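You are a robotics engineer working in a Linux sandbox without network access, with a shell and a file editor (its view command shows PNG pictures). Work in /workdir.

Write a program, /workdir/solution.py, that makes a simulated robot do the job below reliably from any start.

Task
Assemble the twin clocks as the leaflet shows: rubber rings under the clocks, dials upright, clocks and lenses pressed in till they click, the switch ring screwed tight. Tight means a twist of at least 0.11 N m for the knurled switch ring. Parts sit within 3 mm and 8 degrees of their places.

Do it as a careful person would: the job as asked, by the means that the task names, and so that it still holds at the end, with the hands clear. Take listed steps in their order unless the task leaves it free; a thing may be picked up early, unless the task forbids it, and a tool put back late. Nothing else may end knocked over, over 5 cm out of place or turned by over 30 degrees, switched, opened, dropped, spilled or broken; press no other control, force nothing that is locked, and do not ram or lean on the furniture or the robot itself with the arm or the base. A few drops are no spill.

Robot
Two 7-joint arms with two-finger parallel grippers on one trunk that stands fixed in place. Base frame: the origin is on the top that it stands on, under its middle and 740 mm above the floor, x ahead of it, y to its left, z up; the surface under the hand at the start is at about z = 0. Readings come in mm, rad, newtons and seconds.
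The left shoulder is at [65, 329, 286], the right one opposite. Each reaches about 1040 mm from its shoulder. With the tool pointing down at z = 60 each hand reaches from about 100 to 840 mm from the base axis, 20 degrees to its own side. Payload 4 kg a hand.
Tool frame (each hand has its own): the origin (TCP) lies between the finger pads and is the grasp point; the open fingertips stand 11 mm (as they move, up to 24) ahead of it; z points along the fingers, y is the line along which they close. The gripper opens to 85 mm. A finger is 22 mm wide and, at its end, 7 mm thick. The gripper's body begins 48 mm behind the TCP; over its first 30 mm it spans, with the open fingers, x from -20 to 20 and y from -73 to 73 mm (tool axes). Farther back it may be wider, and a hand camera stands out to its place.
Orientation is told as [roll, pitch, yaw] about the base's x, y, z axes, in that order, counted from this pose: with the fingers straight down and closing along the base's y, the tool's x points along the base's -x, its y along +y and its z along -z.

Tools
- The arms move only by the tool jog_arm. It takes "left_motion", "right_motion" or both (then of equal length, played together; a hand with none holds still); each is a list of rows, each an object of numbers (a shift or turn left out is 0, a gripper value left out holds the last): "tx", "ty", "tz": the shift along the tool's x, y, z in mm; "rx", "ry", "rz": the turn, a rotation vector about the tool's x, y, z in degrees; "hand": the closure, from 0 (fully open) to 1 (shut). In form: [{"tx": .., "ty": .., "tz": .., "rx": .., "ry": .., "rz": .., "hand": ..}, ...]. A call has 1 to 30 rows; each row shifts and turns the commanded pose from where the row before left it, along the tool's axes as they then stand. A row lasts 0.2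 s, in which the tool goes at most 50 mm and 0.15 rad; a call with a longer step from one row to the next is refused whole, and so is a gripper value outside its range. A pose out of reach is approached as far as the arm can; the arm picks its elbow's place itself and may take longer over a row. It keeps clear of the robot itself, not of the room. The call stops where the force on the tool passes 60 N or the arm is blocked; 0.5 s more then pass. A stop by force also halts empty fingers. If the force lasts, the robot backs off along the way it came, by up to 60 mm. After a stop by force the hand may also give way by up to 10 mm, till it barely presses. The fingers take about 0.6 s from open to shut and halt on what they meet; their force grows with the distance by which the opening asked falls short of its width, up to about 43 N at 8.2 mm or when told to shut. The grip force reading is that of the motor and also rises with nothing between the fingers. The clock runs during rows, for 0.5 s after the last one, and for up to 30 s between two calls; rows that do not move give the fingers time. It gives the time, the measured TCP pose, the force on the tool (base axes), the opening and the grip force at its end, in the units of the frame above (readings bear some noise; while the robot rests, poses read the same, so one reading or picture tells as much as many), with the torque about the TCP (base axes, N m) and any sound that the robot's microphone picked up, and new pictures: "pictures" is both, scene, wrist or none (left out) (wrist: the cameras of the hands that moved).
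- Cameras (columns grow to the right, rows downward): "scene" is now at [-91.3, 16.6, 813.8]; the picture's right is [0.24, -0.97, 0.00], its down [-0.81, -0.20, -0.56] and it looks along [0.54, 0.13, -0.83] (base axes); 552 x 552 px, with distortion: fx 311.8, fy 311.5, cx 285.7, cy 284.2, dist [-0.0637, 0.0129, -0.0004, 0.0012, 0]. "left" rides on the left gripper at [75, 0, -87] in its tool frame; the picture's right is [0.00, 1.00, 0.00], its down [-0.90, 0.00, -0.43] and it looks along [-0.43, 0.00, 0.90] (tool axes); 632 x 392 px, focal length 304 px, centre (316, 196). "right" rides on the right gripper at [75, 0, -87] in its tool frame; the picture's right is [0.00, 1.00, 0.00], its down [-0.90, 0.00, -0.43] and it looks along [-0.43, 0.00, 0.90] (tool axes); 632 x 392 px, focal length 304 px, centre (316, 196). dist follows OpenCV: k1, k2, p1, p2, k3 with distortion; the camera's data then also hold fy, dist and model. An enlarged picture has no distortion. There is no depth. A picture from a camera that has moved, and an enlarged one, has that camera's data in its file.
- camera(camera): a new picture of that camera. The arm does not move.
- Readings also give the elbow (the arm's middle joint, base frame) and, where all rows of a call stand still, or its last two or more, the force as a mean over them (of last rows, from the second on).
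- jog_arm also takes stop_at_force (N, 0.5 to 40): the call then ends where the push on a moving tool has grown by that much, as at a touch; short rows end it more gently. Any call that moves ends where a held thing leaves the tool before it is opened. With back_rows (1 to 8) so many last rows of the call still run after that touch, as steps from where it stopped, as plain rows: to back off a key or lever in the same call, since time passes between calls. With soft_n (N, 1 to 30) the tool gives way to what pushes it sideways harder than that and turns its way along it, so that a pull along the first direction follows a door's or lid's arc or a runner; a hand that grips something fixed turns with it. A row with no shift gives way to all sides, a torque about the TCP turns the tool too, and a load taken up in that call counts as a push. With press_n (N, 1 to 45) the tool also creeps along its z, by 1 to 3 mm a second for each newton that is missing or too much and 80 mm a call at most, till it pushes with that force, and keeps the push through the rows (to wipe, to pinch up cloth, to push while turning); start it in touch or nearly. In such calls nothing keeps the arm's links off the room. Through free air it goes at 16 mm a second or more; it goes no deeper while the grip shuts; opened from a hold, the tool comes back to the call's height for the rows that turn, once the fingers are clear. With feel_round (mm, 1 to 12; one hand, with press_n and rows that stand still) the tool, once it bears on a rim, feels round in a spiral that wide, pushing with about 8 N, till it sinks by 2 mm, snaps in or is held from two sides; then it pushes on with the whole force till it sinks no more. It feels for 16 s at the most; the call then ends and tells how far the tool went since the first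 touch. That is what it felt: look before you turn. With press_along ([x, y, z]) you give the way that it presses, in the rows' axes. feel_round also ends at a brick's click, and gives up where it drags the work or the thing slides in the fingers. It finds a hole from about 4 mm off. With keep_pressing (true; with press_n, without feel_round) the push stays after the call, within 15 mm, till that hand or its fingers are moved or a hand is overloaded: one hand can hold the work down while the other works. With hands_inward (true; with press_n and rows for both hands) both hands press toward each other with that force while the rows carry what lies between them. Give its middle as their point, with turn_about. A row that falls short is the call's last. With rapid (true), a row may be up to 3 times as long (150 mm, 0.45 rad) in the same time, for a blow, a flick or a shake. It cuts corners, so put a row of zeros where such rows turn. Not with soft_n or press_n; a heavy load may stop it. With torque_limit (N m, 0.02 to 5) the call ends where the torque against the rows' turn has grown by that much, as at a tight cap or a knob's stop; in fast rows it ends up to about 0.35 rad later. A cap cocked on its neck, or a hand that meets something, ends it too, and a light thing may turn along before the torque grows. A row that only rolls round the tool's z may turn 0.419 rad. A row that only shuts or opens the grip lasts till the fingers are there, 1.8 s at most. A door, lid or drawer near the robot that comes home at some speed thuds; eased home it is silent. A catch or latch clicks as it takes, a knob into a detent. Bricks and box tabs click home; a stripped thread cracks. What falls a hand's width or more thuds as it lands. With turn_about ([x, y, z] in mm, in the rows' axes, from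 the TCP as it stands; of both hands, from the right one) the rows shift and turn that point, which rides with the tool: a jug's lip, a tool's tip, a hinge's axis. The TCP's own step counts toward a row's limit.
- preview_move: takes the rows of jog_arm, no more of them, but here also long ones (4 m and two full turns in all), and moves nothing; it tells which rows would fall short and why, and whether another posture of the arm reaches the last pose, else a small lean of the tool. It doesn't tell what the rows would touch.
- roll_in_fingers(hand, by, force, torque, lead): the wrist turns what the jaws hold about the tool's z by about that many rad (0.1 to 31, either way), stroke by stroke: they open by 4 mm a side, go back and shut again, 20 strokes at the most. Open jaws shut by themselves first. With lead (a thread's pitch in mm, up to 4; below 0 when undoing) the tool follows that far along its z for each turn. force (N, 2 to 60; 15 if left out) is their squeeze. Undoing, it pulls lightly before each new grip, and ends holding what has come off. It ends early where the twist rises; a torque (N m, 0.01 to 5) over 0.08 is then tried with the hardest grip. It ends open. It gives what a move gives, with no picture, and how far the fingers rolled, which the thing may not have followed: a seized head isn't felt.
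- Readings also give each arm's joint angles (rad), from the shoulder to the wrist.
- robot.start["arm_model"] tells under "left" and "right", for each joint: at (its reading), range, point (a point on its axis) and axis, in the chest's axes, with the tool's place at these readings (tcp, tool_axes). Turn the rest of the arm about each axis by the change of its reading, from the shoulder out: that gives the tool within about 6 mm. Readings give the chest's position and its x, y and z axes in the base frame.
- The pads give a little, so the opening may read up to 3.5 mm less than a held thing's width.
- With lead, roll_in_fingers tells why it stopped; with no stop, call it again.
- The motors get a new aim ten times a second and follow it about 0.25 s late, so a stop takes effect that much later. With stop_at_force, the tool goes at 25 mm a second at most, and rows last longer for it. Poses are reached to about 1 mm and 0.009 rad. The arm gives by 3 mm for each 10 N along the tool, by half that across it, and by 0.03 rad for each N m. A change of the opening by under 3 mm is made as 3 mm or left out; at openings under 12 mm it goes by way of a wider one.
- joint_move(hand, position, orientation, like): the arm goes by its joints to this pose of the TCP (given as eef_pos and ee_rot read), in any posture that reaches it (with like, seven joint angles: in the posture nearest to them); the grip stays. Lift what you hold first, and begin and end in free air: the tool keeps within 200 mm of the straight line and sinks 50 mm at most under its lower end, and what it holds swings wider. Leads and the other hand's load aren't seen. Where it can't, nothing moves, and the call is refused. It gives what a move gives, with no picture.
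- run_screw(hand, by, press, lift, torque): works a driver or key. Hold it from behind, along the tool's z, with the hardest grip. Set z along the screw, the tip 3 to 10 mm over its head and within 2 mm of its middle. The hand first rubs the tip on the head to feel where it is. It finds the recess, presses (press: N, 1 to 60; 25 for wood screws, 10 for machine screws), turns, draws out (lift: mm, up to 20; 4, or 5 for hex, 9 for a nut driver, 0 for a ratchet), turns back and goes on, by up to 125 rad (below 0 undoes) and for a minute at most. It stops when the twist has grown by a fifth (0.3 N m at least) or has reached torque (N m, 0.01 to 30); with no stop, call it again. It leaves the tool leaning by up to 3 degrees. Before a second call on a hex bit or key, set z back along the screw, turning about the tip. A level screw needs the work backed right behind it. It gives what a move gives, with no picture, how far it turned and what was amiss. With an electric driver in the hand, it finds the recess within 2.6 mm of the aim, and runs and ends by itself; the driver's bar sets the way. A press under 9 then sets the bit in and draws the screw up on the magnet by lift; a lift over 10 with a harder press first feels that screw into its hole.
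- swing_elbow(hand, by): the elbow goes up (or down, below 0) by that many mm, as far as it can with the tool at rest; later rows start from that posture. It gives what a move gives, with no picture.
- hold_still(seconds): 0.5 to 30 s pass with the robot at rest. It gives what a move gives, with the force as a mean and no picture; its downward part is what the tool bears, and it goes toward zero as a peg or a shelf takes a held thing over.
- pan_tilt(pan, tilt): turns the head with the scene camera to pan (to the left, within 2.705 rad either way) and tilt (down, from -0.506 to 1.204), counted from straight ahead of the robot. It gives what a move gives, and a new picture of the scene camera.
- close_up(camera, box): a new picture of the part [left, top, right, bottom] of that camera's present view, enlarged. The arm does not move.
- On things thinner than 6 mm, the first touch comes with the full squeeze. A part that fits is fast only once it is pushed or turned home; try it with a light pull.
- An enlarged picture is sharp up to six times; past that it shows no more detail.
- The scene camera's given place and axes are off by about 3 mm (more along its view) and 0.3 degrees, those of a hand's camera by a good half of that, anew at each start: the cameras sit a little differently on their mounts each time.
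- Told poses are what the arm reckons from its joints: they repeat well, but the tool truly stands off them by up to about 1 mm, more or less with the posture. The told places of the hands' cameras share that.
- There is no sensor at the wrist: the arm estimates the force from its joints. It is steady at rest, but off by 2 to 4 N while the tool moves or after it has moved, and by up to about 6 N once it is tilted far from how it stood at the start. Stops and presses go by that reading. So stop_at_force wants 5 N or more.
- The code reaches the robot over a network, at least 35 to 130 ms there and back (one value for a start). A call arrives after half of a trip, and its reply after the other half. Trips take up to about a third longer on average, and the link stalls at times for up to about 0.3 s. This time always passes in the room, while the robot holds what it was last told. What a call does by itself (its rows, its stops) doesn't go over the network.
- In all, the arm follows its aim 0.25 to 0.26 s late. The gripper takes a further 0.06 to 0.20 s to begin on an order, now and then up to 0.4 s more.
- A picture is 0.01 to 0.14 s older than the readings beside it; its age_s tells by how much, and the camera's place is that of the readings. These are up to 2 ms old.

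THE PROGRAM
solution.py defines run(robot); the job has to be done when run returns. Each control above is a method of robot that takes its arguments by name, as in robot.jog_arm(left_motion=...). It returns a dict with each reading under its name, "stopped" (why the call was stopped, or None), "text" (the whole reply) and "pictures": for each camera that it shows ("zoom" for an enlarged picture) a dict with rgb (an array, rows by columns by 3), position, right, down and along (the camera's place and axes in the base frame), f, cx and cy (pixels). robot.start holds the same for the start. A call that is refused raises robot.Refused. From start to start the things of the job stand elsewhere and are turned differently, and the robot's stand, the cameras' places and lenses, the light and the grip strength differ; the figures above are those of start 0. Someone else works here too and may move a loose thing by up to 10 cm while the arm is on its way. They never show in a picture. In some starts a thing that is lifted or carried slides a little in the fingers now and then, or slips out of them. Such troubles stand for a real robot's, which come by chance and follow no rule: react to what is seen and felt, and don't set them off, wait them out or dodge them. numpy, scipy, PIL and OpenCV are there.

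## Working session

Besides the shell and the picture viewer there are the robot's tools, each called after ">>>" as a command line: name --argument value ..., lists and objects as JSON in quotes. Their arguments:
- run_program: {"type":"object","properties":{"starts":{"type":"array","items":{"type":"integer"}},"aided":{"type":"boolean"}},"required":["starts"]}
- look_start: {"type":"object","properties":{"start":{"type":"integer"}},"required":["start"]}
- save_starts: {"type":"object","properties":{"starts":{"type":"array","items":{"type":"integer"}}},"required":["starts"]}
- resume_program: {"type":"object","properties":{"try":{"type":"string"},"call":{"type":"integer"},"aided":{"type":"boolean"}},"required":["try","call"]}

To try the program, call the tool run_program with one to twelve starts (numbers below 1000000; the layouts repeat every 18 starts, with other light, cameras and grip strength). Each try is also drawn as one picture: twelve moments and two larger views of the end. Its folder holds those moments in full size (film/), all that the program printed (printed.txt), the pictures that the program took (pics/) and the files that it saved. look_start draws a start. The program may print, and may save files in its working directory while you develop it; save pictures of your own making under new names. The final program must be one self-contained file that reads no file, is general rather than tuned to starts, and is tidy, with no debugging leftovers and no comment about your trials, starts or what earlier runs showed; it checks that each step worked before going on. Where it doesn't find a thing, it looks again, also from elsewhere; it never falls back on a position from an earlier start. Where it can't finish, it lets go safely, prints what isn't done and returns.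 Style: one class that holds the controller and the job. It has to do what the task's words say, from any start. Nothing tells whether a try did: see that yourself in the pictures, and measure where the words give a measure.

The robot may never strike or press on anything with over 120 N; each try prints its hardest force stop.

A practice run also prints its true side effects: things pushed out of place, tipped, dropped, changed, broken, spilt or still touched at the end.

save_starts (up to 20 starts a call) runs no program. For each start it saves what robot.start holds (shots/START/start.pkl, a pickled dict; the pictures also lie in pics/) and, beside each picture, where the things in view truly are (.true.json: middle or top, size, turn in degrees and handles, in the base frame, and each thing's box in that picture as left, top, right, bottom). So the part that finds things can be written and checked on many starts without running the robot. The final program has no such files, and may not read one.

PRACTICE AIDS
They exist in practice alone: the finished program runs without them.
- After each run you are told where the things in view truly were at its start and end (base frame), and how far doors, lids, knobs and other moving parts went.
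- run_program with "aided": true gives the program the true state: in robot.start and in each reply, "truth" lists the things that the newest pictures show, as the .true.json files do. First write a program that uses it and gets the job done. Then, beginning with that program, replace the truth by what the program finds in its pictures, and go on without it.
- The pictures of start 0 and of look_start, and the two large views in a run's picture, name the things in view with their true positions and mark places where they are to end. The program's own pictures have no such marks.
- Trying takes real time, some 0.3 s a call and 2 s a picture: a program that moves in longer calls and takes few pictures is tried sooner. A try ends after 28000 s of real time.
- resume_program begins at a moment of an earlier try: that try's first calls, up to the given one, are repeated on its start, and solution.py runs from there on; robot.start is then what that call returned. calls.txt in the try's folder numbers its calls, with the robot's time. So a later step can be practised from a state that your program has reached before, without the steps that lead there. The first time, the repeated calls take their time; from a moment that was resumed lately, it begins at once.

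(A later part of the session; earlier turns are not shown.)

>>> run_program --starts '[77013,77014,77015,77016,77017,77018,77019,77020,77021]'

```text
start 77013: the program ran to its end; ended at 649 s after 461 calls; force stops 0; side effects: none; picture: runs/044_start77013/film.png
truly, at the start (base frame, mm): clock housing middle [269.0, 150.0, 59.0], turned -90.0 degrees; rubber mounting ring middle [311.0, 385.0, 24.0], turned -90.0 degrees; rubber mounting ring middle [311.0, 293.0, 24.0], turned -90.0 degrees; green lamp lens middle [185.0, 342.0, 30.0], turned -169.0 degrees; orange lamp lens middle [211.0, 295.0, 30.0], turned -90.0 degrees; blue lamp lens middle [211.0, 385.0, 30.0], turned -90.0 degrees; black speedometer middle [316.0, -75.0, 42.0], turned -70.0 degrees; white rev counter middle [409.0, 10.0, 31.0], turned -180.0 degrees; knurled switch ring middle [216.0, -30.0, 23.0], turned -90.0 degrees; clocks leaflet middle [549.0, 163.0, 133.0], turned -96.0 degrees; clock parts board middle [271.0, 150.0, 13.0], turned -90.0 degrees; water tub middle [466.0, 650.0, 28.0], turned -90.0 degrees
truly, at the end (base frame, mm): clock housing middle [269.0, 150.0, 59.0], turned -90.0 degrees; rubber mounting ring middle [319.0, 200.0, 100.0], turned -88.0 degrees; rubber mounting ring middle [319.0, 100.0, 100.0], turned 123.0 degrees; green lamp lens middle [253.0, 186.0, 79.0], turned 132.0 degrees; orange lamp lens middle [253.0, 150.0, 79.0], turned -180.0 degrees; blue lamp lens middle [253.0, 114.0, 79.0], turned -98.0 degrees; black speedometer middle [319.0, 200.0, 95.0], turned -90.0 degrees; white rev counter middle [319.0, 100.0, 95.0], turned -91.0 degrees; knurled switch ring middle [202.0, 150.0, 91.0], turned -118.0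 degrees; water tub middle [466.0, 650.0, 28.0], turned -90.0 degrees; yellow duster middle [309.0, -393.0, 22.0], its own corners [[368.0, -370.0, 5.0], [415.0, -434.0, 17.0], [259.0, -335.0, 43.0], [304.0, -303.0, 1.0]], 20% lying open; clock parts board middle [271.0, 150.0, 13.0], turned -90.0 degrees; clocks leaflet middle [549.0, 163.0, 133.0], turned -96.0 degrees
The twin clocks are assembled.

start 77014: the program ran to its end; ended at 454 s after 307 calls; force stops 0; side effects: none; picture: runs/044_start77014/film.png
truly, at the start (base frame, mm): clock housing middle [269.0, 0.0, 59.0], turned -90.0 degrees; rubber mounting ring middle [335.0, 246.0, 24.0], turned -84.0 degrees; rubber mounting ring middle [370.0, 154.0, 24.0], turned -42.0 degrees; green lamp lens middle [211.0, 190.0, 30.0], turned -90.0 degrees; orange lamp lens middle [253.0, 185.0, 30.0], turned -151.0 degrees; blue lamp lens middle [139.0, 237.0, 12.0], turned 73.0 degrees; black speedometer middle [316.0, -225.0, 42.0], turned -70.0 degrees; white rev counter middle [316.0, -145.0, 42.0], turned -115.0 degrees; knurled switch ring middle [216.0, -180.0, 23.0], turned -90.0 degrees; clocks leaflet middle [531.0, 28.0, 133.0], turned -92.0 degrees; water tub middle [466.0, 500.0, 28.0], turned -90.0 degrees; clock parts board middle [271.0, 0.0, 13.0], turned -90.0 degrees
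truly, at the end (base frame, mm): clock housing middle [269.0, 0.0, 59.0], turned -90.0 degrees; rubber mounting ring middle [320.0, 50.0, 100.0], turned -144.0 degrees; rubber mounting ring middle [320.0, -50.0, 100.0], turned -40.0 degrees; green lamp lens middle [253.0, 36.0, 79.0], turned 136.0 degrees; orange lamp lens middle [253.0, 0.0, 79.0], turned 119.0 degrees; blue lamp lens middle [253.0, -36.0, 79.0], turned 72.0 degrees; black speedometer middle [319.0, 50.0, 95.0], turned -90.0 degrees; white rev counter middle [319.0, -50.0, 95.0], turned -90.0 degrees; knurled switch ring middle [202.0, 0.0, 91.0], turned -90.0 degrees; yellow duster middle [309.0, -543.0, 22.0], its own corners [[368.0, -520.0, 5.0], [415.0, -584.0, 17.0], [259.0, -485.0, 43.0], [304.0, -453.0, 1.0]], 20% lying open; water tub middle [466.0, 500.0, 28.0], turned -90.0 degrees
The twin clocks are assembled.

start 77015: the program ran to its end; ended at 613 s after 420 calls; force stops 0; side effects: none; picture: runs/044_start77015/film.png
truly, at the start (base frame, mm): clock housing middle [319.0, 150.0, 59.0], turned -90.0 degrees; rubber mounting ring middle [361.0, 385.0, 24.0], turned -90.0 degrees; rubber mounting ring middle [438.0, 362.0, 20.0], turned -172.0 degrees; green lamp lens middle [291.0, 356.0, 30.0], turned 75.0 degrees; orange lamp lens middle [298.0, 299.0, 30.0], turned -62.0 degrees; blue lamp lens middle [149.0, 353.0, 9.0], turned 99.0 degrees; black speedometer middle [379.0, -97.0, 42.0], turned -84.0 degrees; white rev counter middle [366.0, 5.0, 42.0], turned -115.0 degrees; knurled switch ring middle [266.0, -30.0, 23.0], turned -90.0 degrees; clocks leaflet middle [569.0, 42.0, 133.0], turned -88.0 degrees; clock parts board middle [321.0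, 150.0, 13.0], turned -90.0 degrees; water tub middle [516.0, 650.0, 28.0], turned -90.0 degrees
truly, at the end (base frame, mm): clock housing middle [319.0, 150.0, 59.0], turned -90.0 degrees; rubber mounting ring middle [369.0, 200.0, 100.0], turned -88.0 degrees; rubber mounting ring middle [369.0, 101.0, 100.0], turned -113.0 degrees; green lamp lens middle [303.0, 186.0, 79.0], turned 101.0 degrees; orange lamp lens middle [303.0, 150.0, 79.0], turned -152.0 degrees; blue lamp lens middle [303.0, 114.0, 79.0], turned 44.0 degrees; black speedometer middle [369.0, 200.0, 95.0], turned -90.0 degrees; white rev counter middle [369.0, 100.0, 95.0], turned -90.0 degrees; knurled switch ring middle [252.0, 150.0, 91.0], turned -91.0 degrees; yellow duster middle [359.0, -393.0, 22.0], its own corners [[418.0, -370.0, 5.0], [465.0, -434.0, 17.0], [309.0, -335.0, 43.0], [354.0, -303.0, 1.0]], 20% lying open; water tub middle [516.0, 650.0, 28.0], turned -90.0 degrees; clock parts board middle [321.0, 150.0, 13.0], turned -90.0 degrees
The twin clocks are assembled.

start 77016: the program ran to its end; ended at 1151 s after 777 calls; force stops 0; side effects: none; picture: runs/044_start77016/film.png
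truly, at the start (base frame, mm): clock housing middle [269.0, 50.0, 59.0], turned -90.0 degrees; rubber mounting ring middle [311.0, 285.0, 24.0], turned -90.0 degrees; rubber mounting ring middle [357.0, 198.0, 24.0], turned -106.0 degrees; green lamp lens middle [253.0, 232.0, 30.0], turned -125.0 degrees; orange lamp lens middle [41.0, 271.0, 9.0], turned -124.0 degrees; blue lamp lens middle [131.0, 284.0, 12.0], turned 42.0 degrees; black speedometer middle [271.0, -198.0, 42.0], turned -69.0 degrees; white rev counter middle [316.0, -95.0, 42.0], turned -115.0 degrees; knurled switch ring middle [216.0, -130.0, 23.0], turned -90.0 degrees; clocks leaflet middle [546.0, 43.0, 133.0], turned -85.0 degrees; clock parts board middle [271.0, 50.0, 13.0], turned -90.0 degrees
truly, at the end (base frame, mm): clock housing middle [269.0, 50.0, 59.0], turned -90.0 degrees; rubber mounting ring middle [319.0, 100.0, 100.0], turned -120.0 degrees; rubber mounting ring middle [319.0, 0.0, 100.0], turned -104.0 degrees; green lamp lens middle [253.0, 86.0, 79.0], turned 146.0 degrees; orange lamp lens middle [37.0, 281.0, 9.0], turned -174.0 degrees; blue lamp lens middle [253.0, 14.0, 79.0], turned 39.0 degrees; black speedometer middle [319.0, 100.0, 95.0], turned -89.0 degrees; white rev counter middle [319.0, 0.0, 95.0], turned -90.0 degrees; knurled switch ring middle [202.0, 50.0, 91.0], turned -60.0 degrees; yellow duster middle [309.0, -493.0, 22.0], its own corners [[368.0, -470.0, 5.0], [415.0, -534.0, 17.0], [259.0, -435.0, 43.0], [304.0, -403.0, 1.0]], 20% lying open; water tub middle [466.0, 550.0, 28.0], turned -90.0 degrees
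Not done: the orange lens. Last hindrance: the orange lens lies where no hand can get at it.

start 77017: the program ran to its end; ended at 464 s after 307 calls; force stops 0; side effects: none; picture: runs/044_start77017/film.png
truly, at the start (base frame, mm): clock housing middle [319.0, 50.0, 59.0], turned -90.0 degrees; rubber mounting ring middle [361.0, 285.0, 24.0], turned -90.0 degrees; rubber mounting ring middle [441.0, 259.0, 19.0], turned 97.0 degrees; green lamp lens middle [298.0, 252.0, 30.0], turned 151.0 degrees; orange lamp lens middle [215.0, 241.0, 30.0], turned 46.0 degrees; blue lamp lens middle [261.0, 285.0, 30.0], turned -90.0 degrees; black speedometer middle [312.0, -199.0, 42.0], turned -129.0 degrees; white rev counter middle [366.0, -95.0, 42.0], turned -115.0 degrees; knurled switch ring middle [266.0, -130.0, 23.0], turned -90.0 degrees; clocks leaflet middle [598.0, 73.0, 133.0], turned -91.0 degrees; clock parts board middle [321.0, 50.0, 13.0], turned -90.0 degrees; yellow duster middle [359.0, -493.0, 22.0], its own corners [[418.0, -470.0, 5.0], [465.0, -534.0, 17.0], [309.0, -435.0, 43.0], [354.0, -403.0, 1.0]], 20% lying open
truly, at the end (base frame, mm): clock housing middle [319.0, 50.0, 59.0], turned -90.0 degrees; rubber mounting ring middle [370.0, 101.0, 100.0], turned -92.0 degrees; rubber mounting ring middle [369.0, 1.0, 100.0], turned 32.0 degrees; green lamp lens middle [303.0, 86.0, 79.0], turned 61.0 degrees; orange lamp lens middle [303.0, 50.0, 79.0], turned -44.0 degrees; blue lamp lens middle [303.0, 14.0, 79.0], turned -90.0 degrees; black speedometer middle [369.0, 100.0, 95.0], turned -90.0 degrees; white rev counter middle [369.0, 0.0, 95.0], turned -90.0 degrees; knurled switch ring middle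 [252.0, 51.0, 91.0], turned -90.0 degrees; yellow duster middle [359.0, -493.0, 22.0], its own corners [[418.0, -470.0, 5.0], [465.0, -534.0, 17.0], [309.0, -435.0, 43.0], [354.0, -403.0, 1.0]], 20% lying open; water tub middle [516.0, 550.0, 28.0], turned -90.0 degrees
The twin clocks are assembled.

start 77018: the program ran to its end; ended at 514 s after 351 calls; force stops 0; side effects: none; picture: runs/044_start77018/film.png
truly, at the start (base frame, mm): clock housing middle [269.0, 50.0, 59.0], turned -90.0 degrees; rubber mounting ring middle [278.0, 297.0, 24.0], turned -8.0 degrees; rubber mounting ring middle [311.0, 193.0, 24.0], turned -90.0 degrees; green lamp lens middle [169.0, 211.0, 30.0], turned 70.0 degrees; orange lamp lens middle [211.0, 195.0, 30.0], turned -90.0 degrees; blue lamp lens middle [187.0, 291.0, 30.0], turned 26.0 degrees; black speedometer middle [316.0, -175.0, 42.0], turned -70.0 degrees; white rev counter middle [316.0, -95.0, 42.0], turned -115.0 degrees; knurled switch ring middle [216.0, -130.0, 23.0], turned -90.0 degrees; clocks leaflet middle [527.0, -56.0, 133.0], turned -82.0 degrees; clock parts board middle [271.0, 50.0, 13.0], turned -90.0 degrees; yellow duster middle [309.0, -493.0, 22.0], its own corners [[368.0, -470.0, 5.0], [415.0, -534.0, 17.0], [259.0, -435.0, 43.0], [304.0, -403.0, 1.0]], 20% lying open
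truly, at the end (base frame, mm): clock housing middle [269.0, 50.0, 59.0], turned -90.0 degrees; rubber mounting ring middle [319.0, 101.0, 100.0], turned -9.0 degrees; rubber mounting ring middle [319.0, 0.0, 100.0], turned -91.0 degrees; green lamp lens middle [253.0, 86.0, 79.0], turned -21.0 degrees; orange lamp lens middle [253.0, 50.0, 79.0], turned 180.0 degrees; blue lamp lens middle [253.0, 14.0, 79.0], turned 26.0 degrees; black speedometer middle [319.0, 100.0, 95.0], turned -90.0 degrees; white rev counter middle [319.0, 0.0, 95.0], turned -89.0 degrees; knurled switch ring middle [202.0, 50.0, 91.0], turned -63.0 degrees; yellow duster middle [309.0, -493.0, 22.0], its own corners [[368.0, -470.0, 5.0], [415.0, -534.0, 17.0], [259.0, -435.0, 43.0], [304.0, -403.0, 1.0]], 20% lying open; water tub middle [466.0, 550.0, 28.0], turned -90.0 degrees
The twin clocks are assembled.

start 77019: the program ran to its end; ended at 739 s after 502 calls; force stops 0; side effects: none; picture: runs/044_start77019/film.png
truly, at the start (base frame, mm): clock housing middle [319.0, 50.0, 59.0], turned -90.0 degrees; rubber mounting ring middle [341.0, 299.0, 24.0], turned 155.0 degrees; rubber mounting ring middle [386.0, 210.0, 24.0], turned -5.0 degrees; green lamp lens middle [301.0, 219.0, 30.0], turned 8.0 degrees; orange lamp lens middle [149.0, 230.0, 12.0], turned -140.0 degrees; blue lamp lens middle [261.0, 285.0, 30.0], turned -90.0 degrees; black speedometer middle [387.0, -201.0, 42.0], turned -178.0 degrees; white rev counter middle [463.0, -102.0, 26.0], turned -105.0 degrees; knurled switch ring middle [266.0, -130.0, 23.0], turned -90.0 degrees; clocks leaflet middle [586.0, 142.0, 133.0], turned -91.0 degrees; clock parts board middle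 [321.0, 50.0, 13.0], turned -90.0 degrees; yellow duster middle [359.0, -493.0, 22.0], its own corners [[418.0, -470.0, 5.0], [465.0, -534.0, 17.0], [309.0, -435.0, 43.0], [354.0, -403.0, 1.0]], 20% lying open
truly, at the end (base frame, mm): clock housing middle [319.0, 50.0, 59.0], turned -90.0 degrees; rubber mounting ring middle [369.0, 100.0, 100.0], turned 157.0 degrees; rubber mounting ring middle [369.0, 0.0, 100.0], turned -31.0 degrees; green lamp lens middle [303.0, 86.0, 79.0], turned -86.0 degrees; orange lamp lens middle [303.0, 50.0, 79.0], turned 140.0 degrees; blue lamp lens middle [303.0, 14.0, 79.0], turned -88.0 degrees; black speedometer middle [369.0, 100.0, 95.0], turned -89.0 degrees; white rev counter middle [369.0, 0.0, 95.0], turned -90.0 degrees; knurled switch ring middle [252.0, 50.0, 91.0], turned -90.0 degrees; yellow duster middle [359.0, -493.0, 22.0], its own corners [[418.0, -470.0, 5.0], [465.0, -534.0, 17.0], [309.0, -435.0, 43.0], [354.0, -403.0, 1.0]], 20% lying open; water tub middle [516.0, 550.0, 28.0], turned -90.0 degrees
The twin clocks are assembled.

start 77020: the program ran to its end; ended at 540 s after 365 calls; force stops 0; side effects: none; picture: runs/044_start77020/film.png
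truly, at the start (base frame, mm): clock housing middle [319.0, 50.0, 59.0], turned -90.0 degrees; rubber mounting ring middle [422.0, 280.0, 24.0], turned 111.0 degrees; rubber mounting ring middle [361.0, 193.0, 24.0], turned -90.0 degrees; green lamp lens middle [261.0, 240.0, 30.0], turned -90.0 degrees; orange lamp lens middle [261.0, 195.0, 30.0], turned -90.0 degrees; blue lamp lens middle [200.0, 250.0, 12.0], turned -90.0 degrees; black speedometer middle [366.0, -175.0, 42.0], turned -70.0 degrees; white rev counter middle [366.0, -95.0, 42.0], turned -115.0 degrees; knurled switch ring middle [266.0, -130.0, 23.0], turned -90.0 degrees; clocks leaflet middle [586.0, 96.0, 133.0], turned -89.0 degrees; water tub middle [516.0, 550.0, 28.0], turned -90.0 degrees; clock parts board middle [321.0, 50.0, 13.0], turned -90.0 degrees
truly, at the end (base frame, mm): clock housing middle [319.0, 50.0, 59.0], turned -90.0 degrees; rubber mounting ring middle [369.0, 0.0, 100.0], turned 121.0 degrees; rubber mounting ring middle [369.0, 100.0, 100.0], turned -28.0 degrees; green lamp lens middle [303.0, 86.0, 79.0], turned -180.0 degrees; orange lamp lens middle [303.0, 50.0, 79.0], turned -180.0 degrees; blue lamp lens middle [303.0, 14.0, 79.0], turned -90.0 degrees; black speedometer middle [369.0, 100.0, 95.0], turned -90.0 degrees; white rev counter middle [369.0, 0.0, 95.0], turned -89.0 degrees; knurled switch ring middle [252.0, 50.0, 91.0], turned -62.0 degrees; yellow duster middle [359.0, -493.0, 22.0], its own corners [[418.0, -470.0, 5.0], [465.0, -534.0, 17.0], [309.0, -435.0, 43.0], [354.0, -403.0, 1.0]], 20% lying open; water tub middle [516.0, 550.0, 28.0], turned -90.0 degrees
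The twin clocks are assembled.

start 77021: the program ran to its end; ended at 541 s after 410 calls; force stops 0; side effects: none; picture: runs/044_start77021/film.png
truly, at the start (base frame, mm): clock housing middle [315.0, 134.0, 59.0], turned -87.0 degrees; rubber mounting ring middle [346.0, 371.0, 24.0], turned -87.0 degrees; rubber mounting ring middle [425.0, 293.0, 21.0], turned 24.0 degrees; green lamp lens middle [275.0, 323.0, 30.0], turned -140.0 degrees; orange lamp lens middle [291.0, 278.0, 30.0], turned -177.0 degrees; blue lamp lens middle [164.0, 381.0, 12.0], turned -97.0 degrees; black speedometer middle [373.0, -89.0, 42.0], turned -67.0 degrees; white rev counter middle [369.0, -9.0, 42.0], turned -112.0 degrees; knurled switch ring middle [271.0, -48.0, 23.0], turned -87.0 degrees; clocks leaflet middle [580.0, 193.0, 133.0], turned -89.0 degrees; clock parts board middle [317.0, 134.0, 13.0], turned -87.0 degrees; yellow duster middle [359.0, -393.0, 22.0], its own corners [[418.0, -370.0, 5.0], [465.0, -434.0, 17.0], [309.0, -335.0, 43.0], [354.0, -303.0, 1.0]], 20% lying open
truly, at the end (base frame, mm): clock housing middle [315.0, 134.0, 59.0], turned -87.0 degrees; rubber mounting ring middle [363.0, 187.0, 100.0], turned -87.0 degrees; rubber mounting ring middle [367.0, 87.0, 100.0], turned 107.0 degrees; green lamp lens middle [298.0, 169.0, 79.0], turned 153.0 degrees; orange lamp lens middle [299.0, 133.0, 79.0], turned 93.0 degrees; blue lamp lens middle [301.0, 97.0, 79.0], turned 76.0 degrees; black speedometer middle [363.0, 186.0, 95.0], turned -87.0 degrees; white rev counter middle [368.0, 87.0, 95.0], turned -87.0 degrees; knurled switch ring middle [248.0, 131.0, 91.0], turned -88.0 degrees; yellow duster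 middle [359.0, -393.0, 22.0], its own corners [[418.0, -370.0, 5.0], [465.0, -434.0, 17.0], [309.0, -335.0, 43.0], [354.0, -303.0, 1.0]], 20% lying open; water tub middle [516.0, 650.0, 28.0], turned -90.0 degrees; clocks leaflet middle [580.0, 193.0, 133.0], turned -89.0 degrees
The twin clocks are assembled.
```

```bash
cd /workdir; for d in runs/044_*; do echo $d $(grep hold_still $d/calls.txt | tr '\n' ';'); done; awk '$2>80 && $2<260' runs/044_start77016/calls.txt | awk '{printf "%s:%s:%s ", $1,$2,substr($4,1,4)}'; cd dev; python at.py 044_start77016 80 300 233 all; cd ..; sed -n '/def grips/,/def confirm/p' src/60_grasp.py
```

```text
runs/044_start77013 289 424.7 s hold_still;
runs/044_start77014
runs/044_start77015
runs/044_start77016
runs/044_start77017
runs/044_start77018
runs/044_start77019 365 572.0 s hold_still;
runs/044_start77020
runs/044_start77021
65:84.3:jog_ 66:84.4:clos 67:84.5:clos 68:87.7:prev 69:87.8:prev 70:93.2:jog_ 71:93.2:clos 72:93.4:prev 73:93.5:prev 74:93.6:prev 75:99.5:jog_ 76:99.6:clos 77:101.4:prev 78:101.6:prev 79:101.7:prev 80:106.6:jog_ 81:106.7:prev 82:106.8:prev 83:109.2:jog_ 84:109.2:prev 85:109.3:prev 86:109.4:prev 87:109.5:prev 88:109.7:prev 89:109.8:prev 90:109.9:prev 91:110.0:prev 92:110.1:prev 93:110.2:prev 94:110.3:prev 95:110.4:prev 96:110.5:prev 97:110.6:prev 98:110.7:prev 99:112.5:jog_ 100:116.5:jog_ 101:119.1:jog_ 102:123.7:jog_ 103:125.5:jog_ 104:125.6:prev 105:129.6:jog_ 106:129.7:clos 107:129.8:clos 108:132.6:prev 109:138.1:jog_ 110:138.2:clos 111:138.3:prev 112:138.4:prev 113:138.5:prev 114:138.7:prev 115:138.8:prev 116:140.7:jog_ 117:142.2:jog_ 118:142.3:prev 119:142.4:prev 120:142.6:prev 121:142.7:prev 122:142.8:prev 123:142.9:prev 124:143.1:prev 125:144.0:jog_ 126:144.8:jog_ 127:144.9:prev 128:145.0:prev 129:145.1:prev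 130:146.9:jog_ 131:147.0:clos 132:148.9:prev 133:151.9:jog_ 134:152.0:clos 135:158.7:jog_ 136:158.8:prev 137:158.9:prev 138:161.0:jog_ 139:161.1:prev 140:161.2:prev 141:161.3:prev 142:161.4:prev 143:161.5:prev 144:161.6:prev 145:161.7:prev 146:161.8:prev 147:161.9:prev 148:162.1:prev 149:162.2:prev 150:162.3:prev 151:162.4:prev 152:162.5:prev 153:162.6:prev 154:162.7:prev 155:162.8:prev 156:162.9:prev 157:163.0:prev 158:163.1:prev 159:163.2:prev 160:163.3:prev 161:163.4:prev 162:163.5:prev 163:163.6:prev 164:163.7:prev 165:163.8:prev 166:170.5:jog_ 167:173.5:jog_ 168:178.3:jog_ 169:180.9:jog_ 170:181.7:jog_ 171:184.1:jog_ 172:184.2:prev 173:191.2:jog_ 174:192.9:jog_ 175:193.0:clos 176:193.1:clos 177:195.8:prev 178:201.0:jog_ 179:201.1:clos 180:201.2:prev 181:201.3:prev 182:201.4:prev 183:207.2:jog_ 184:207.3:clos 185:209.0:prev 186:209.1:prev 187:209.2:prev 188:211.6:prev 189:211.7:prev 190:211.8:prev 191:211.9:prev 192:219.0:jog_ 193:220.6:jog_ 194:226.1:jog_ 195:227.9:jog_ 196:228.8:jog_ 197:230.4:jog_ 198:230.6:prev 199:238.2:jog_ 200:240.7:jog_ 201:240.8:clos 202:240.9:clos 203:243.2:prev 204:247.6:jog_ 205:247.6:clos 206:247.8:prev 207:247.8:prev 208:247.9:prev 209:252.9:jog_ 210:253.0:clos 211:254.8:prev 212:254.9:prev 213:258.8:prev 214:258.9:prev 215:259.0:prev 216:259.1:prev (932, 1398, 3)
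    def grips(name, for_fitting):
        """Ways to hold a part, each with its centre and its axis in the tool's frame."""
        hold, shape = HOLDS[KIND[name]], SHAPES[name]
        band, offsets = np.linspace(*hold.band, 5), {hold.offset, -hold.offset}
        if for_fitting:
            choices = [0], (0,) if shape.bore else (0, -5, 5), [band.mean() - hold.tips]
        else:
            choices = np.arange(-170, 181, 10) * DEG, (0,) if hold.offset else range(-8, 9, 2), (0, 1.5, 3, 5, 7, 10)
        for tilt, aside, depth, offset in itertools.product(*choices, offsets):
            axis, middle = turn([0, 1, 0], tilt) @ -UP, np.array([aside, offset, tip_reach(hold.width) - depth])
            x, _, z = (middle + np.outer(band - band.mean(), axis)).T
            bite = ramp(np.minimum(tip_reach(hold.width) - z, PAD_HALF_WIDTH - np.abs(x)), 0, 5).mean()
            if for_fitting or bite > 0.35 and not (hold.offset and abs(axis[0]) > np.sin(52 * DEG)):
                yield Record(name=name, centre=middle + axis * (shape.height / 2 - band.mean()), axis=axis,
                             width=hold.width, for_fitting=for_fitting,
                             cost=abs(aside) / 4 if for_fitting else 2 * (1 - bite))
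        if KIND[name] != "clock" and not for_fitting:
            for end, aside, depth in itertools.product((1, -1), (0, -5, 5), (3, 6)):
                yield Record(name=name, centre=np.array([aside, 0, tip_reach(shape.height) - depth + shape.bore]),
                             axis=np.array([0.0, end, 0.0]), width=shape.height, for_fitting=False, cost=2 - depth / 6)

    @staticmethod
    def tool_poses(grip, centre, axis):
        """The positions and rotations of a downward tool, all round a part's axis, that put it at a pose."""
        across = np.array([1.0, 0, 0]) if abs(grip.axis[1]) > 0.7 else np.array([0, 1.0, 0])
        across = unit(across - grip.axis * (across @ grip.axis))
        in_tool = np.column_stack([np.cross(across, grip.axis), across, grip.axis])
        spins = np.arctan2(axis[1], axis[0]) + np.arange(24)[:, None] * 15 * DEG
        rotations = swing(UP, axis) @ Rotation.from_rotvec(spins * UP).as_matrix() @ in_tool.T
        rotations = rotations[rotations[:, 2, 2] < -np.cos(62 * DEG)]
        return centre - rotations @ grip.centre, rotations

    def ways_to_rest(self, grip, bearings):
        """Tool poses that stand a held part on level ground at the origin; failing that, those that lay it down."""
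        shape = SHAPES[grip.name]
        points = np.vstack([self.tool_points(grip.width), self.tool_points(grip.width + 12)])

        def ways(bearing, tilt, fall, cost):
            axis = heading(bearing or 0) * np.sin(tilt * DEG) + UP * np.cos(tilt * DEG)
            positions, rotations = self.tool_poses(grip, -UP * (shape.corners @ swing(UP, axis)[2]).min(), axis)
            gaps = np.maximum(1.4 - positions[:, 2] - (rotations[:, 2] @ points.T).min(1), 0)
            return [Record(bearing=bearing, position=position + gap * UP, rotation=rotation,
                           cost=cost * (1 + abs(axis[2]) / 3) + 0.6 * gap / fall + 1.5 * (1 + rotation[2, 2]))
                    for position, rotation, gap in zip(positions, rotations, gaps) if gap <= fall]

        return ways(None, 0, 1.5, 0) or [way for bearing in bearings for tilt in HOLDS[KIND[grip.name]].lying
                                         for way in ways(bearing, tilt, 5, 4)]

    @staticmethod
    def wrist_strain(hand, rotation):
        """How near, from 0 to 1, the wrist's last joint is to its ends."""
        yaw = np.arctan2(-rotation[1, 0], -rotation[0, 0])
        return float(ramp(abs(wrap(yaw - SIDE[hand] * 130 * DEG)), 110 * DEG, 170 * DEG))

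    def crowding(self, views, points):
        """The share of some points that lie, for all that the views tell, in a loose thing."""
        taken = np.ones(len(points))
        for view in views:
            if not hasattr(view, "bare"):
                view.bare = (1 - self.shade(view, "taken")) * view.seen
            taken = np.minimum(taken, 1 - sample(view.bare, self.project(view, points)))
        return float((taken * (points[:, 2] < self.height_at(points) + 25)).mean())

    def overhang(self, views, points, spot, radius):
        """A cost for tool points that reach into a loose clock or hang low over any thing but that at a spot."""
        cost = 0.0
        for clock in self.bulky:
            if np.linalg.norm((clock - spot)[:2]) > 22:
                distances = np.linalg.norm((points - clock)[points[:, 2] < clock[2] + 20, :2], axis=1)
                cost = max(cost, 6 * ramp(distances.min(initial=99), 42, 30))
        ground = np.column_stack([points[:, :2], self.height_at(points) + 8])
        low = (points[:, 2] < CLUTTER_HEIGHT) & (ground[:, 2] < BOARD_TOP + 9)
        low &= np.linalg.norm((points - spot)[:, :2], axis=1) > radius + 25
        return cost + (40 * self.crowding(views, ground[low]) * low.mean() if low.any() else 0)

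    def clear_grasps(self, part, for_fitting, heights):
        """For each orientation and opening of the tool, the best grasp that keeps over a map."""
        best = {}
        for grip in self.grips(part.name, for_fitting):
            positions, rotations = self.tool_poses(grip, part.centre, part.axis)
            resting = None
            for spare in (17, 8) if len(positions) else ():
                fingers, body = self.finger_points(grip.width + spare), self.hand_points(grip.width + spare)
                points = np.vstack([self.finger_points(grip.width), fingers, fingers - 40 * UP, body * [1.1, 1.1, 1]])
                world = points @ rotations.transpose(0, 2, 1) + positions[:, None]
                rooms = (world[..., 2] - self.height_at(world, heights)).min(1)
                if resting is None and rooms.max() > 1.2:
                    resting = min((way.cost for way in self.ways_to_rest(grip, [0])), default=np.inf)
                for position, rotation, room in zip(*(values[rooms > 1.2] for values in (positions, rotations, rooms))):
                    cost = grip.cost + resting + 0.6 * (spare < 17) + 1.5 * (1 + rotation[2, 2] + ramp(room, 4, 0))
                    key = (spare, grip.centre[1], *rotation.round(2).ravel())
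                    if cost < (best[key].cost if key in best else np.inf):
                        best[key] = Record(grip=grip, opening=grip.width + spare, cost=cost, position=position,
                                           rotation=rotation, offset=grip.centre[1])
        return best.values()

    def times_failed(self, position, rotation):
        return sum(np.linalg.norm(other - position) < 12 and np.abs(np.diag(turned.T @ rotation))[1:].min() > 0.93
                   for other, turned in self.failed_tries)

    def grasps(self, part, seat, for_fitting, heights):
        """Grasps of a part with either hand, the best first."""
        found, views = [], part.views + self.overview
        for grasp in self.clear_grasps(part, for_fitting, heights):
            position, rotation = grasp.position, grasp.rotation
            if self.headroom([(position - back * rotation[:, 2], rotation) for back in (0, 100)]) < 0:
                continue
            fingers, body = (points(grasp.opening) @ rotation.T + position
                             for points in (self.finger_points, self.hand_points))
            cost = grasp.cost + 12 * self.crowding(views, fingers)
            cost += self.overhang(views, np.vstack([fingers, body]), part.centre, SHAPES[part.name].size)
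            cost += 1.5 * self.times_failed(position, rotation)
            for hand in HANDS:
                ease = self.ease(hand, position, rotation)
                effort = cost + 1.5 * (1 - ease) + self.wrist_strain(hand, rotation)
                effort += 0.3 * (hand != part.views[0].camera) + 0.02 * (3 - np.trace(self.pose(hand)[1].T @ rotation))
                if for_fitting:
                    effort += 4 * (self.ease(hand, self.seat_centre(seat)) < 0.05)
                    if part.needle is not None:
                        effort += self.awkwardness(hand, seat, swing(part.needle, self.needle_aim()) @ rotation)
                if ease > 0:
                    found.append(Record(**{**vars(grasp), "hand": hand, "cost": effort}))
        return sorted(found, key=lambda grasp: grasp.cost)

    def hover(self, position, rotation, points, away):
        """The nearest place, some way off a pose, from which the tool can travel."""
        for distance in (60, 75, 95, 120, 150):
            if self.clearance([(position + away * distance, rotation)], points, self.airspace) >= HEADWAY:
                break
        return position + away * distance

    @staticmethod
    def varied(options, count):
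        """The first few of some options that differ clearly in the tool's orientation."""
        chosen = []
        for option in options:
            rivals = [other for other in chosen if other.hand == option.hand]
            if all(np.trace(other.rotation.T @ option.rotation) < 2.95 for other in rivals):
                chosen.append(option)
                yield option
                if len(chosen) == count:
                    return

    def approach(self, options):
        """Brings a hand before the best of some poses that its arm can reach; gives that option, or None."""
        options = list(self.varied(options, 30))
        log("options", len(options), [g.hand[0] + "%.1f" % g.cost for g in options[:4]])
        for insist, batch in ((False, options[:8]), (True, options[:2]), (False, options[8:])):
            for option in sorted(batch, key=lambda option: option.cost + 0.7 * (option.hand != batch[0].hand)):
                hand, position, rotation = option.hand, option.position, option.rotation
                back = -rotation[:, 2]
                start = self.hover(position + 10 * back, rotation, self.tool_points(option.opening), back)
                self.use(hand)
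                if abs(self.width(hand) - option.opening) > 2:
                    self.open_to(hand, option.opening)
                self.failed_tries.append((position, rotation))
                if self.travel(hand, start, rotation, [(position, rotation)], insist):
                    return option
                self.failed_tries.pop()
        return None

    def confinement(self, point, size, floor):
        """A cost for what would stand round a part at a point: on all sides, and on its two most open ones."""
        around = np.stack([point + circle(0, 0, 0, size + room) for room in (2, 8, 14, 25)])
        blocked = self.height_at(around) > floor + 3
        opposite = blocked[:3].reshape(6, -1).mean(0)
        most_open = np.mean([np.roll(opposite, steps) for steps in range(5)], 0).min()
        return 6 * (blocked.mean() + most_open + (floor < 30) * self.crowding(self.overview, around[3]))

    def raking_tracks(self, part, body):
        """For each direction, the free stretch that brings a part most into the open, with a cost."""
        floor, hand = body[:, 2].min(), self.hands_for(part.centre)[0]
        core = body + 0.2 * (part.centre - body)
        for way in map(heading, np.arange(0, 360, 15) * DEG):
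            tracks = []
            for length in RAKE_LENGTHS:
                track = np.outer(np.linspace(0, length, 7), way)
                if (self.height_at(core + track[2:, None]) <= floor + 3).all():
                    end = part.centre + track[-1]
                    cost = (self.confinement(end, SHAPES[part.name].size, floor) - self.ease(hand, end) - length / 100
                            - 0.5 * abs(way @ part.axis) - way[0] * (part.centre[0] < OPEN_LANE - 150))
                    tracks.append((cost, way, track))
            if tracks:
                yield min(tracks, key=lambda entry: entry[0])

    def raking_starts(self, body, way, rotation):
        """Where the shut fingers may begin to move a body: behind it, or on its top; each with a cost."""
        tool, tips = self.finger_points(0) @ rotation.T, rotation @ UP * tip_reach(0)
        floor, top, aside = body[:, 2].min(), body[:, 2].max(), np.cross(UP, way)
        middle = (body.min(0) + body.max(0)) / 2
        for shift in (0, -5, 5):
            position = np.r_[(middle + (shift - tips @ aside) * aside)[:2], floor + 3 - tool[:, 2].min()]
            low = (tool + position)[tool[:, 2] + position[2] < top + 2]
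            yield abs(shift) / 10, position - way * ((low @ way).max() - (body @ way).min() + 3), False
        yield 0.7, np.r_[(middle - tips)[:2], top - 1 - tool[:, 2].min()], True

    def raking_strokes(self, part):
        """Strokes of the shut fingers that draw a part into the open, the best first."""
        body, points = self.body(part), self.tool_points(0) * [1.05, 1.05, 1]
        leans = [np.eye(3)] + [turn(heading(bearing * DEG), lean * DEG)
                               for bearing in range(0, 360, 30) for lean in (18, 35)]
        strokes = []
        for (cost, way, track), lean, quarter in itertools.product(self.raking_tracks(part, body), leans, range(4)):
            rotation = lean @ turn(UP, np.arctan2(way[1], way[0]) + quarter * np.pi / 2) @ TOOL_DOWN
            for extra, position, on_top in self.raking_starts(body, way, rotation):
                room = self.clearance([(position + step, rotation) for step in track], points, self.heights)
                if room > 1.2 and self.headroom([(position + track[-1], rotation)]) > 0:
                    effort = cost + extra + 2 * (1 + rotation[2, 2]) - 0.3 * (quarter % 2)
                    effort += 1.5 * self.times_failed(position, rotation)
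                    strokes += [Record(hand=hand, position=position, rotation=rotation, opening=0, grip=None,
                                       stretch=track[-1], on_top=on_top,
                                       cost=effort - 1.5 * ease + self.wrist_strain(hand, rotation))
                                for hand in HANDS for ease in [self.ease(hand, position, rotation)] if ease > 0]
        return sorted(strokes, key=lambda stroke: stroke.cost)

    def rake(self, part, stroke):
        """From just before a part that no hand can grasp, draws it out of its corner."""
        hand, rotation, way = stroke.hand, stroke.rotation, unit(stroke.stretch)
        log("rake", hand, stroke.position, stroke.stretch, stroke.on_top, rotation[:, 2], rotation[:, 0])
        arrived = self.feel_towards(hand, stroke.position, rotation) < 4
        if arrived and stroke.on_top:
            self.press(hand, 7)
            self.move(hand, self.pose(hand)[0] + stroke.stretch, rotation, 3,
                      press_n=7, press_along=(-UP @ rotation).tolist())
        elif arrived:
            self.feel_towards(hand, self.pose(hand)[0] + stroke.stretch + 3 * way, rotation, 4)
            self.move(hand, self.pose(hand)[0] - 6 * way)
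        log("raked", self.pose(hand)[0])
        self.last_seen[part.name] = part.centre + stroke.stretch * arrived
        self.withdraw(hand)

    def confirm(self, part, hand):
```

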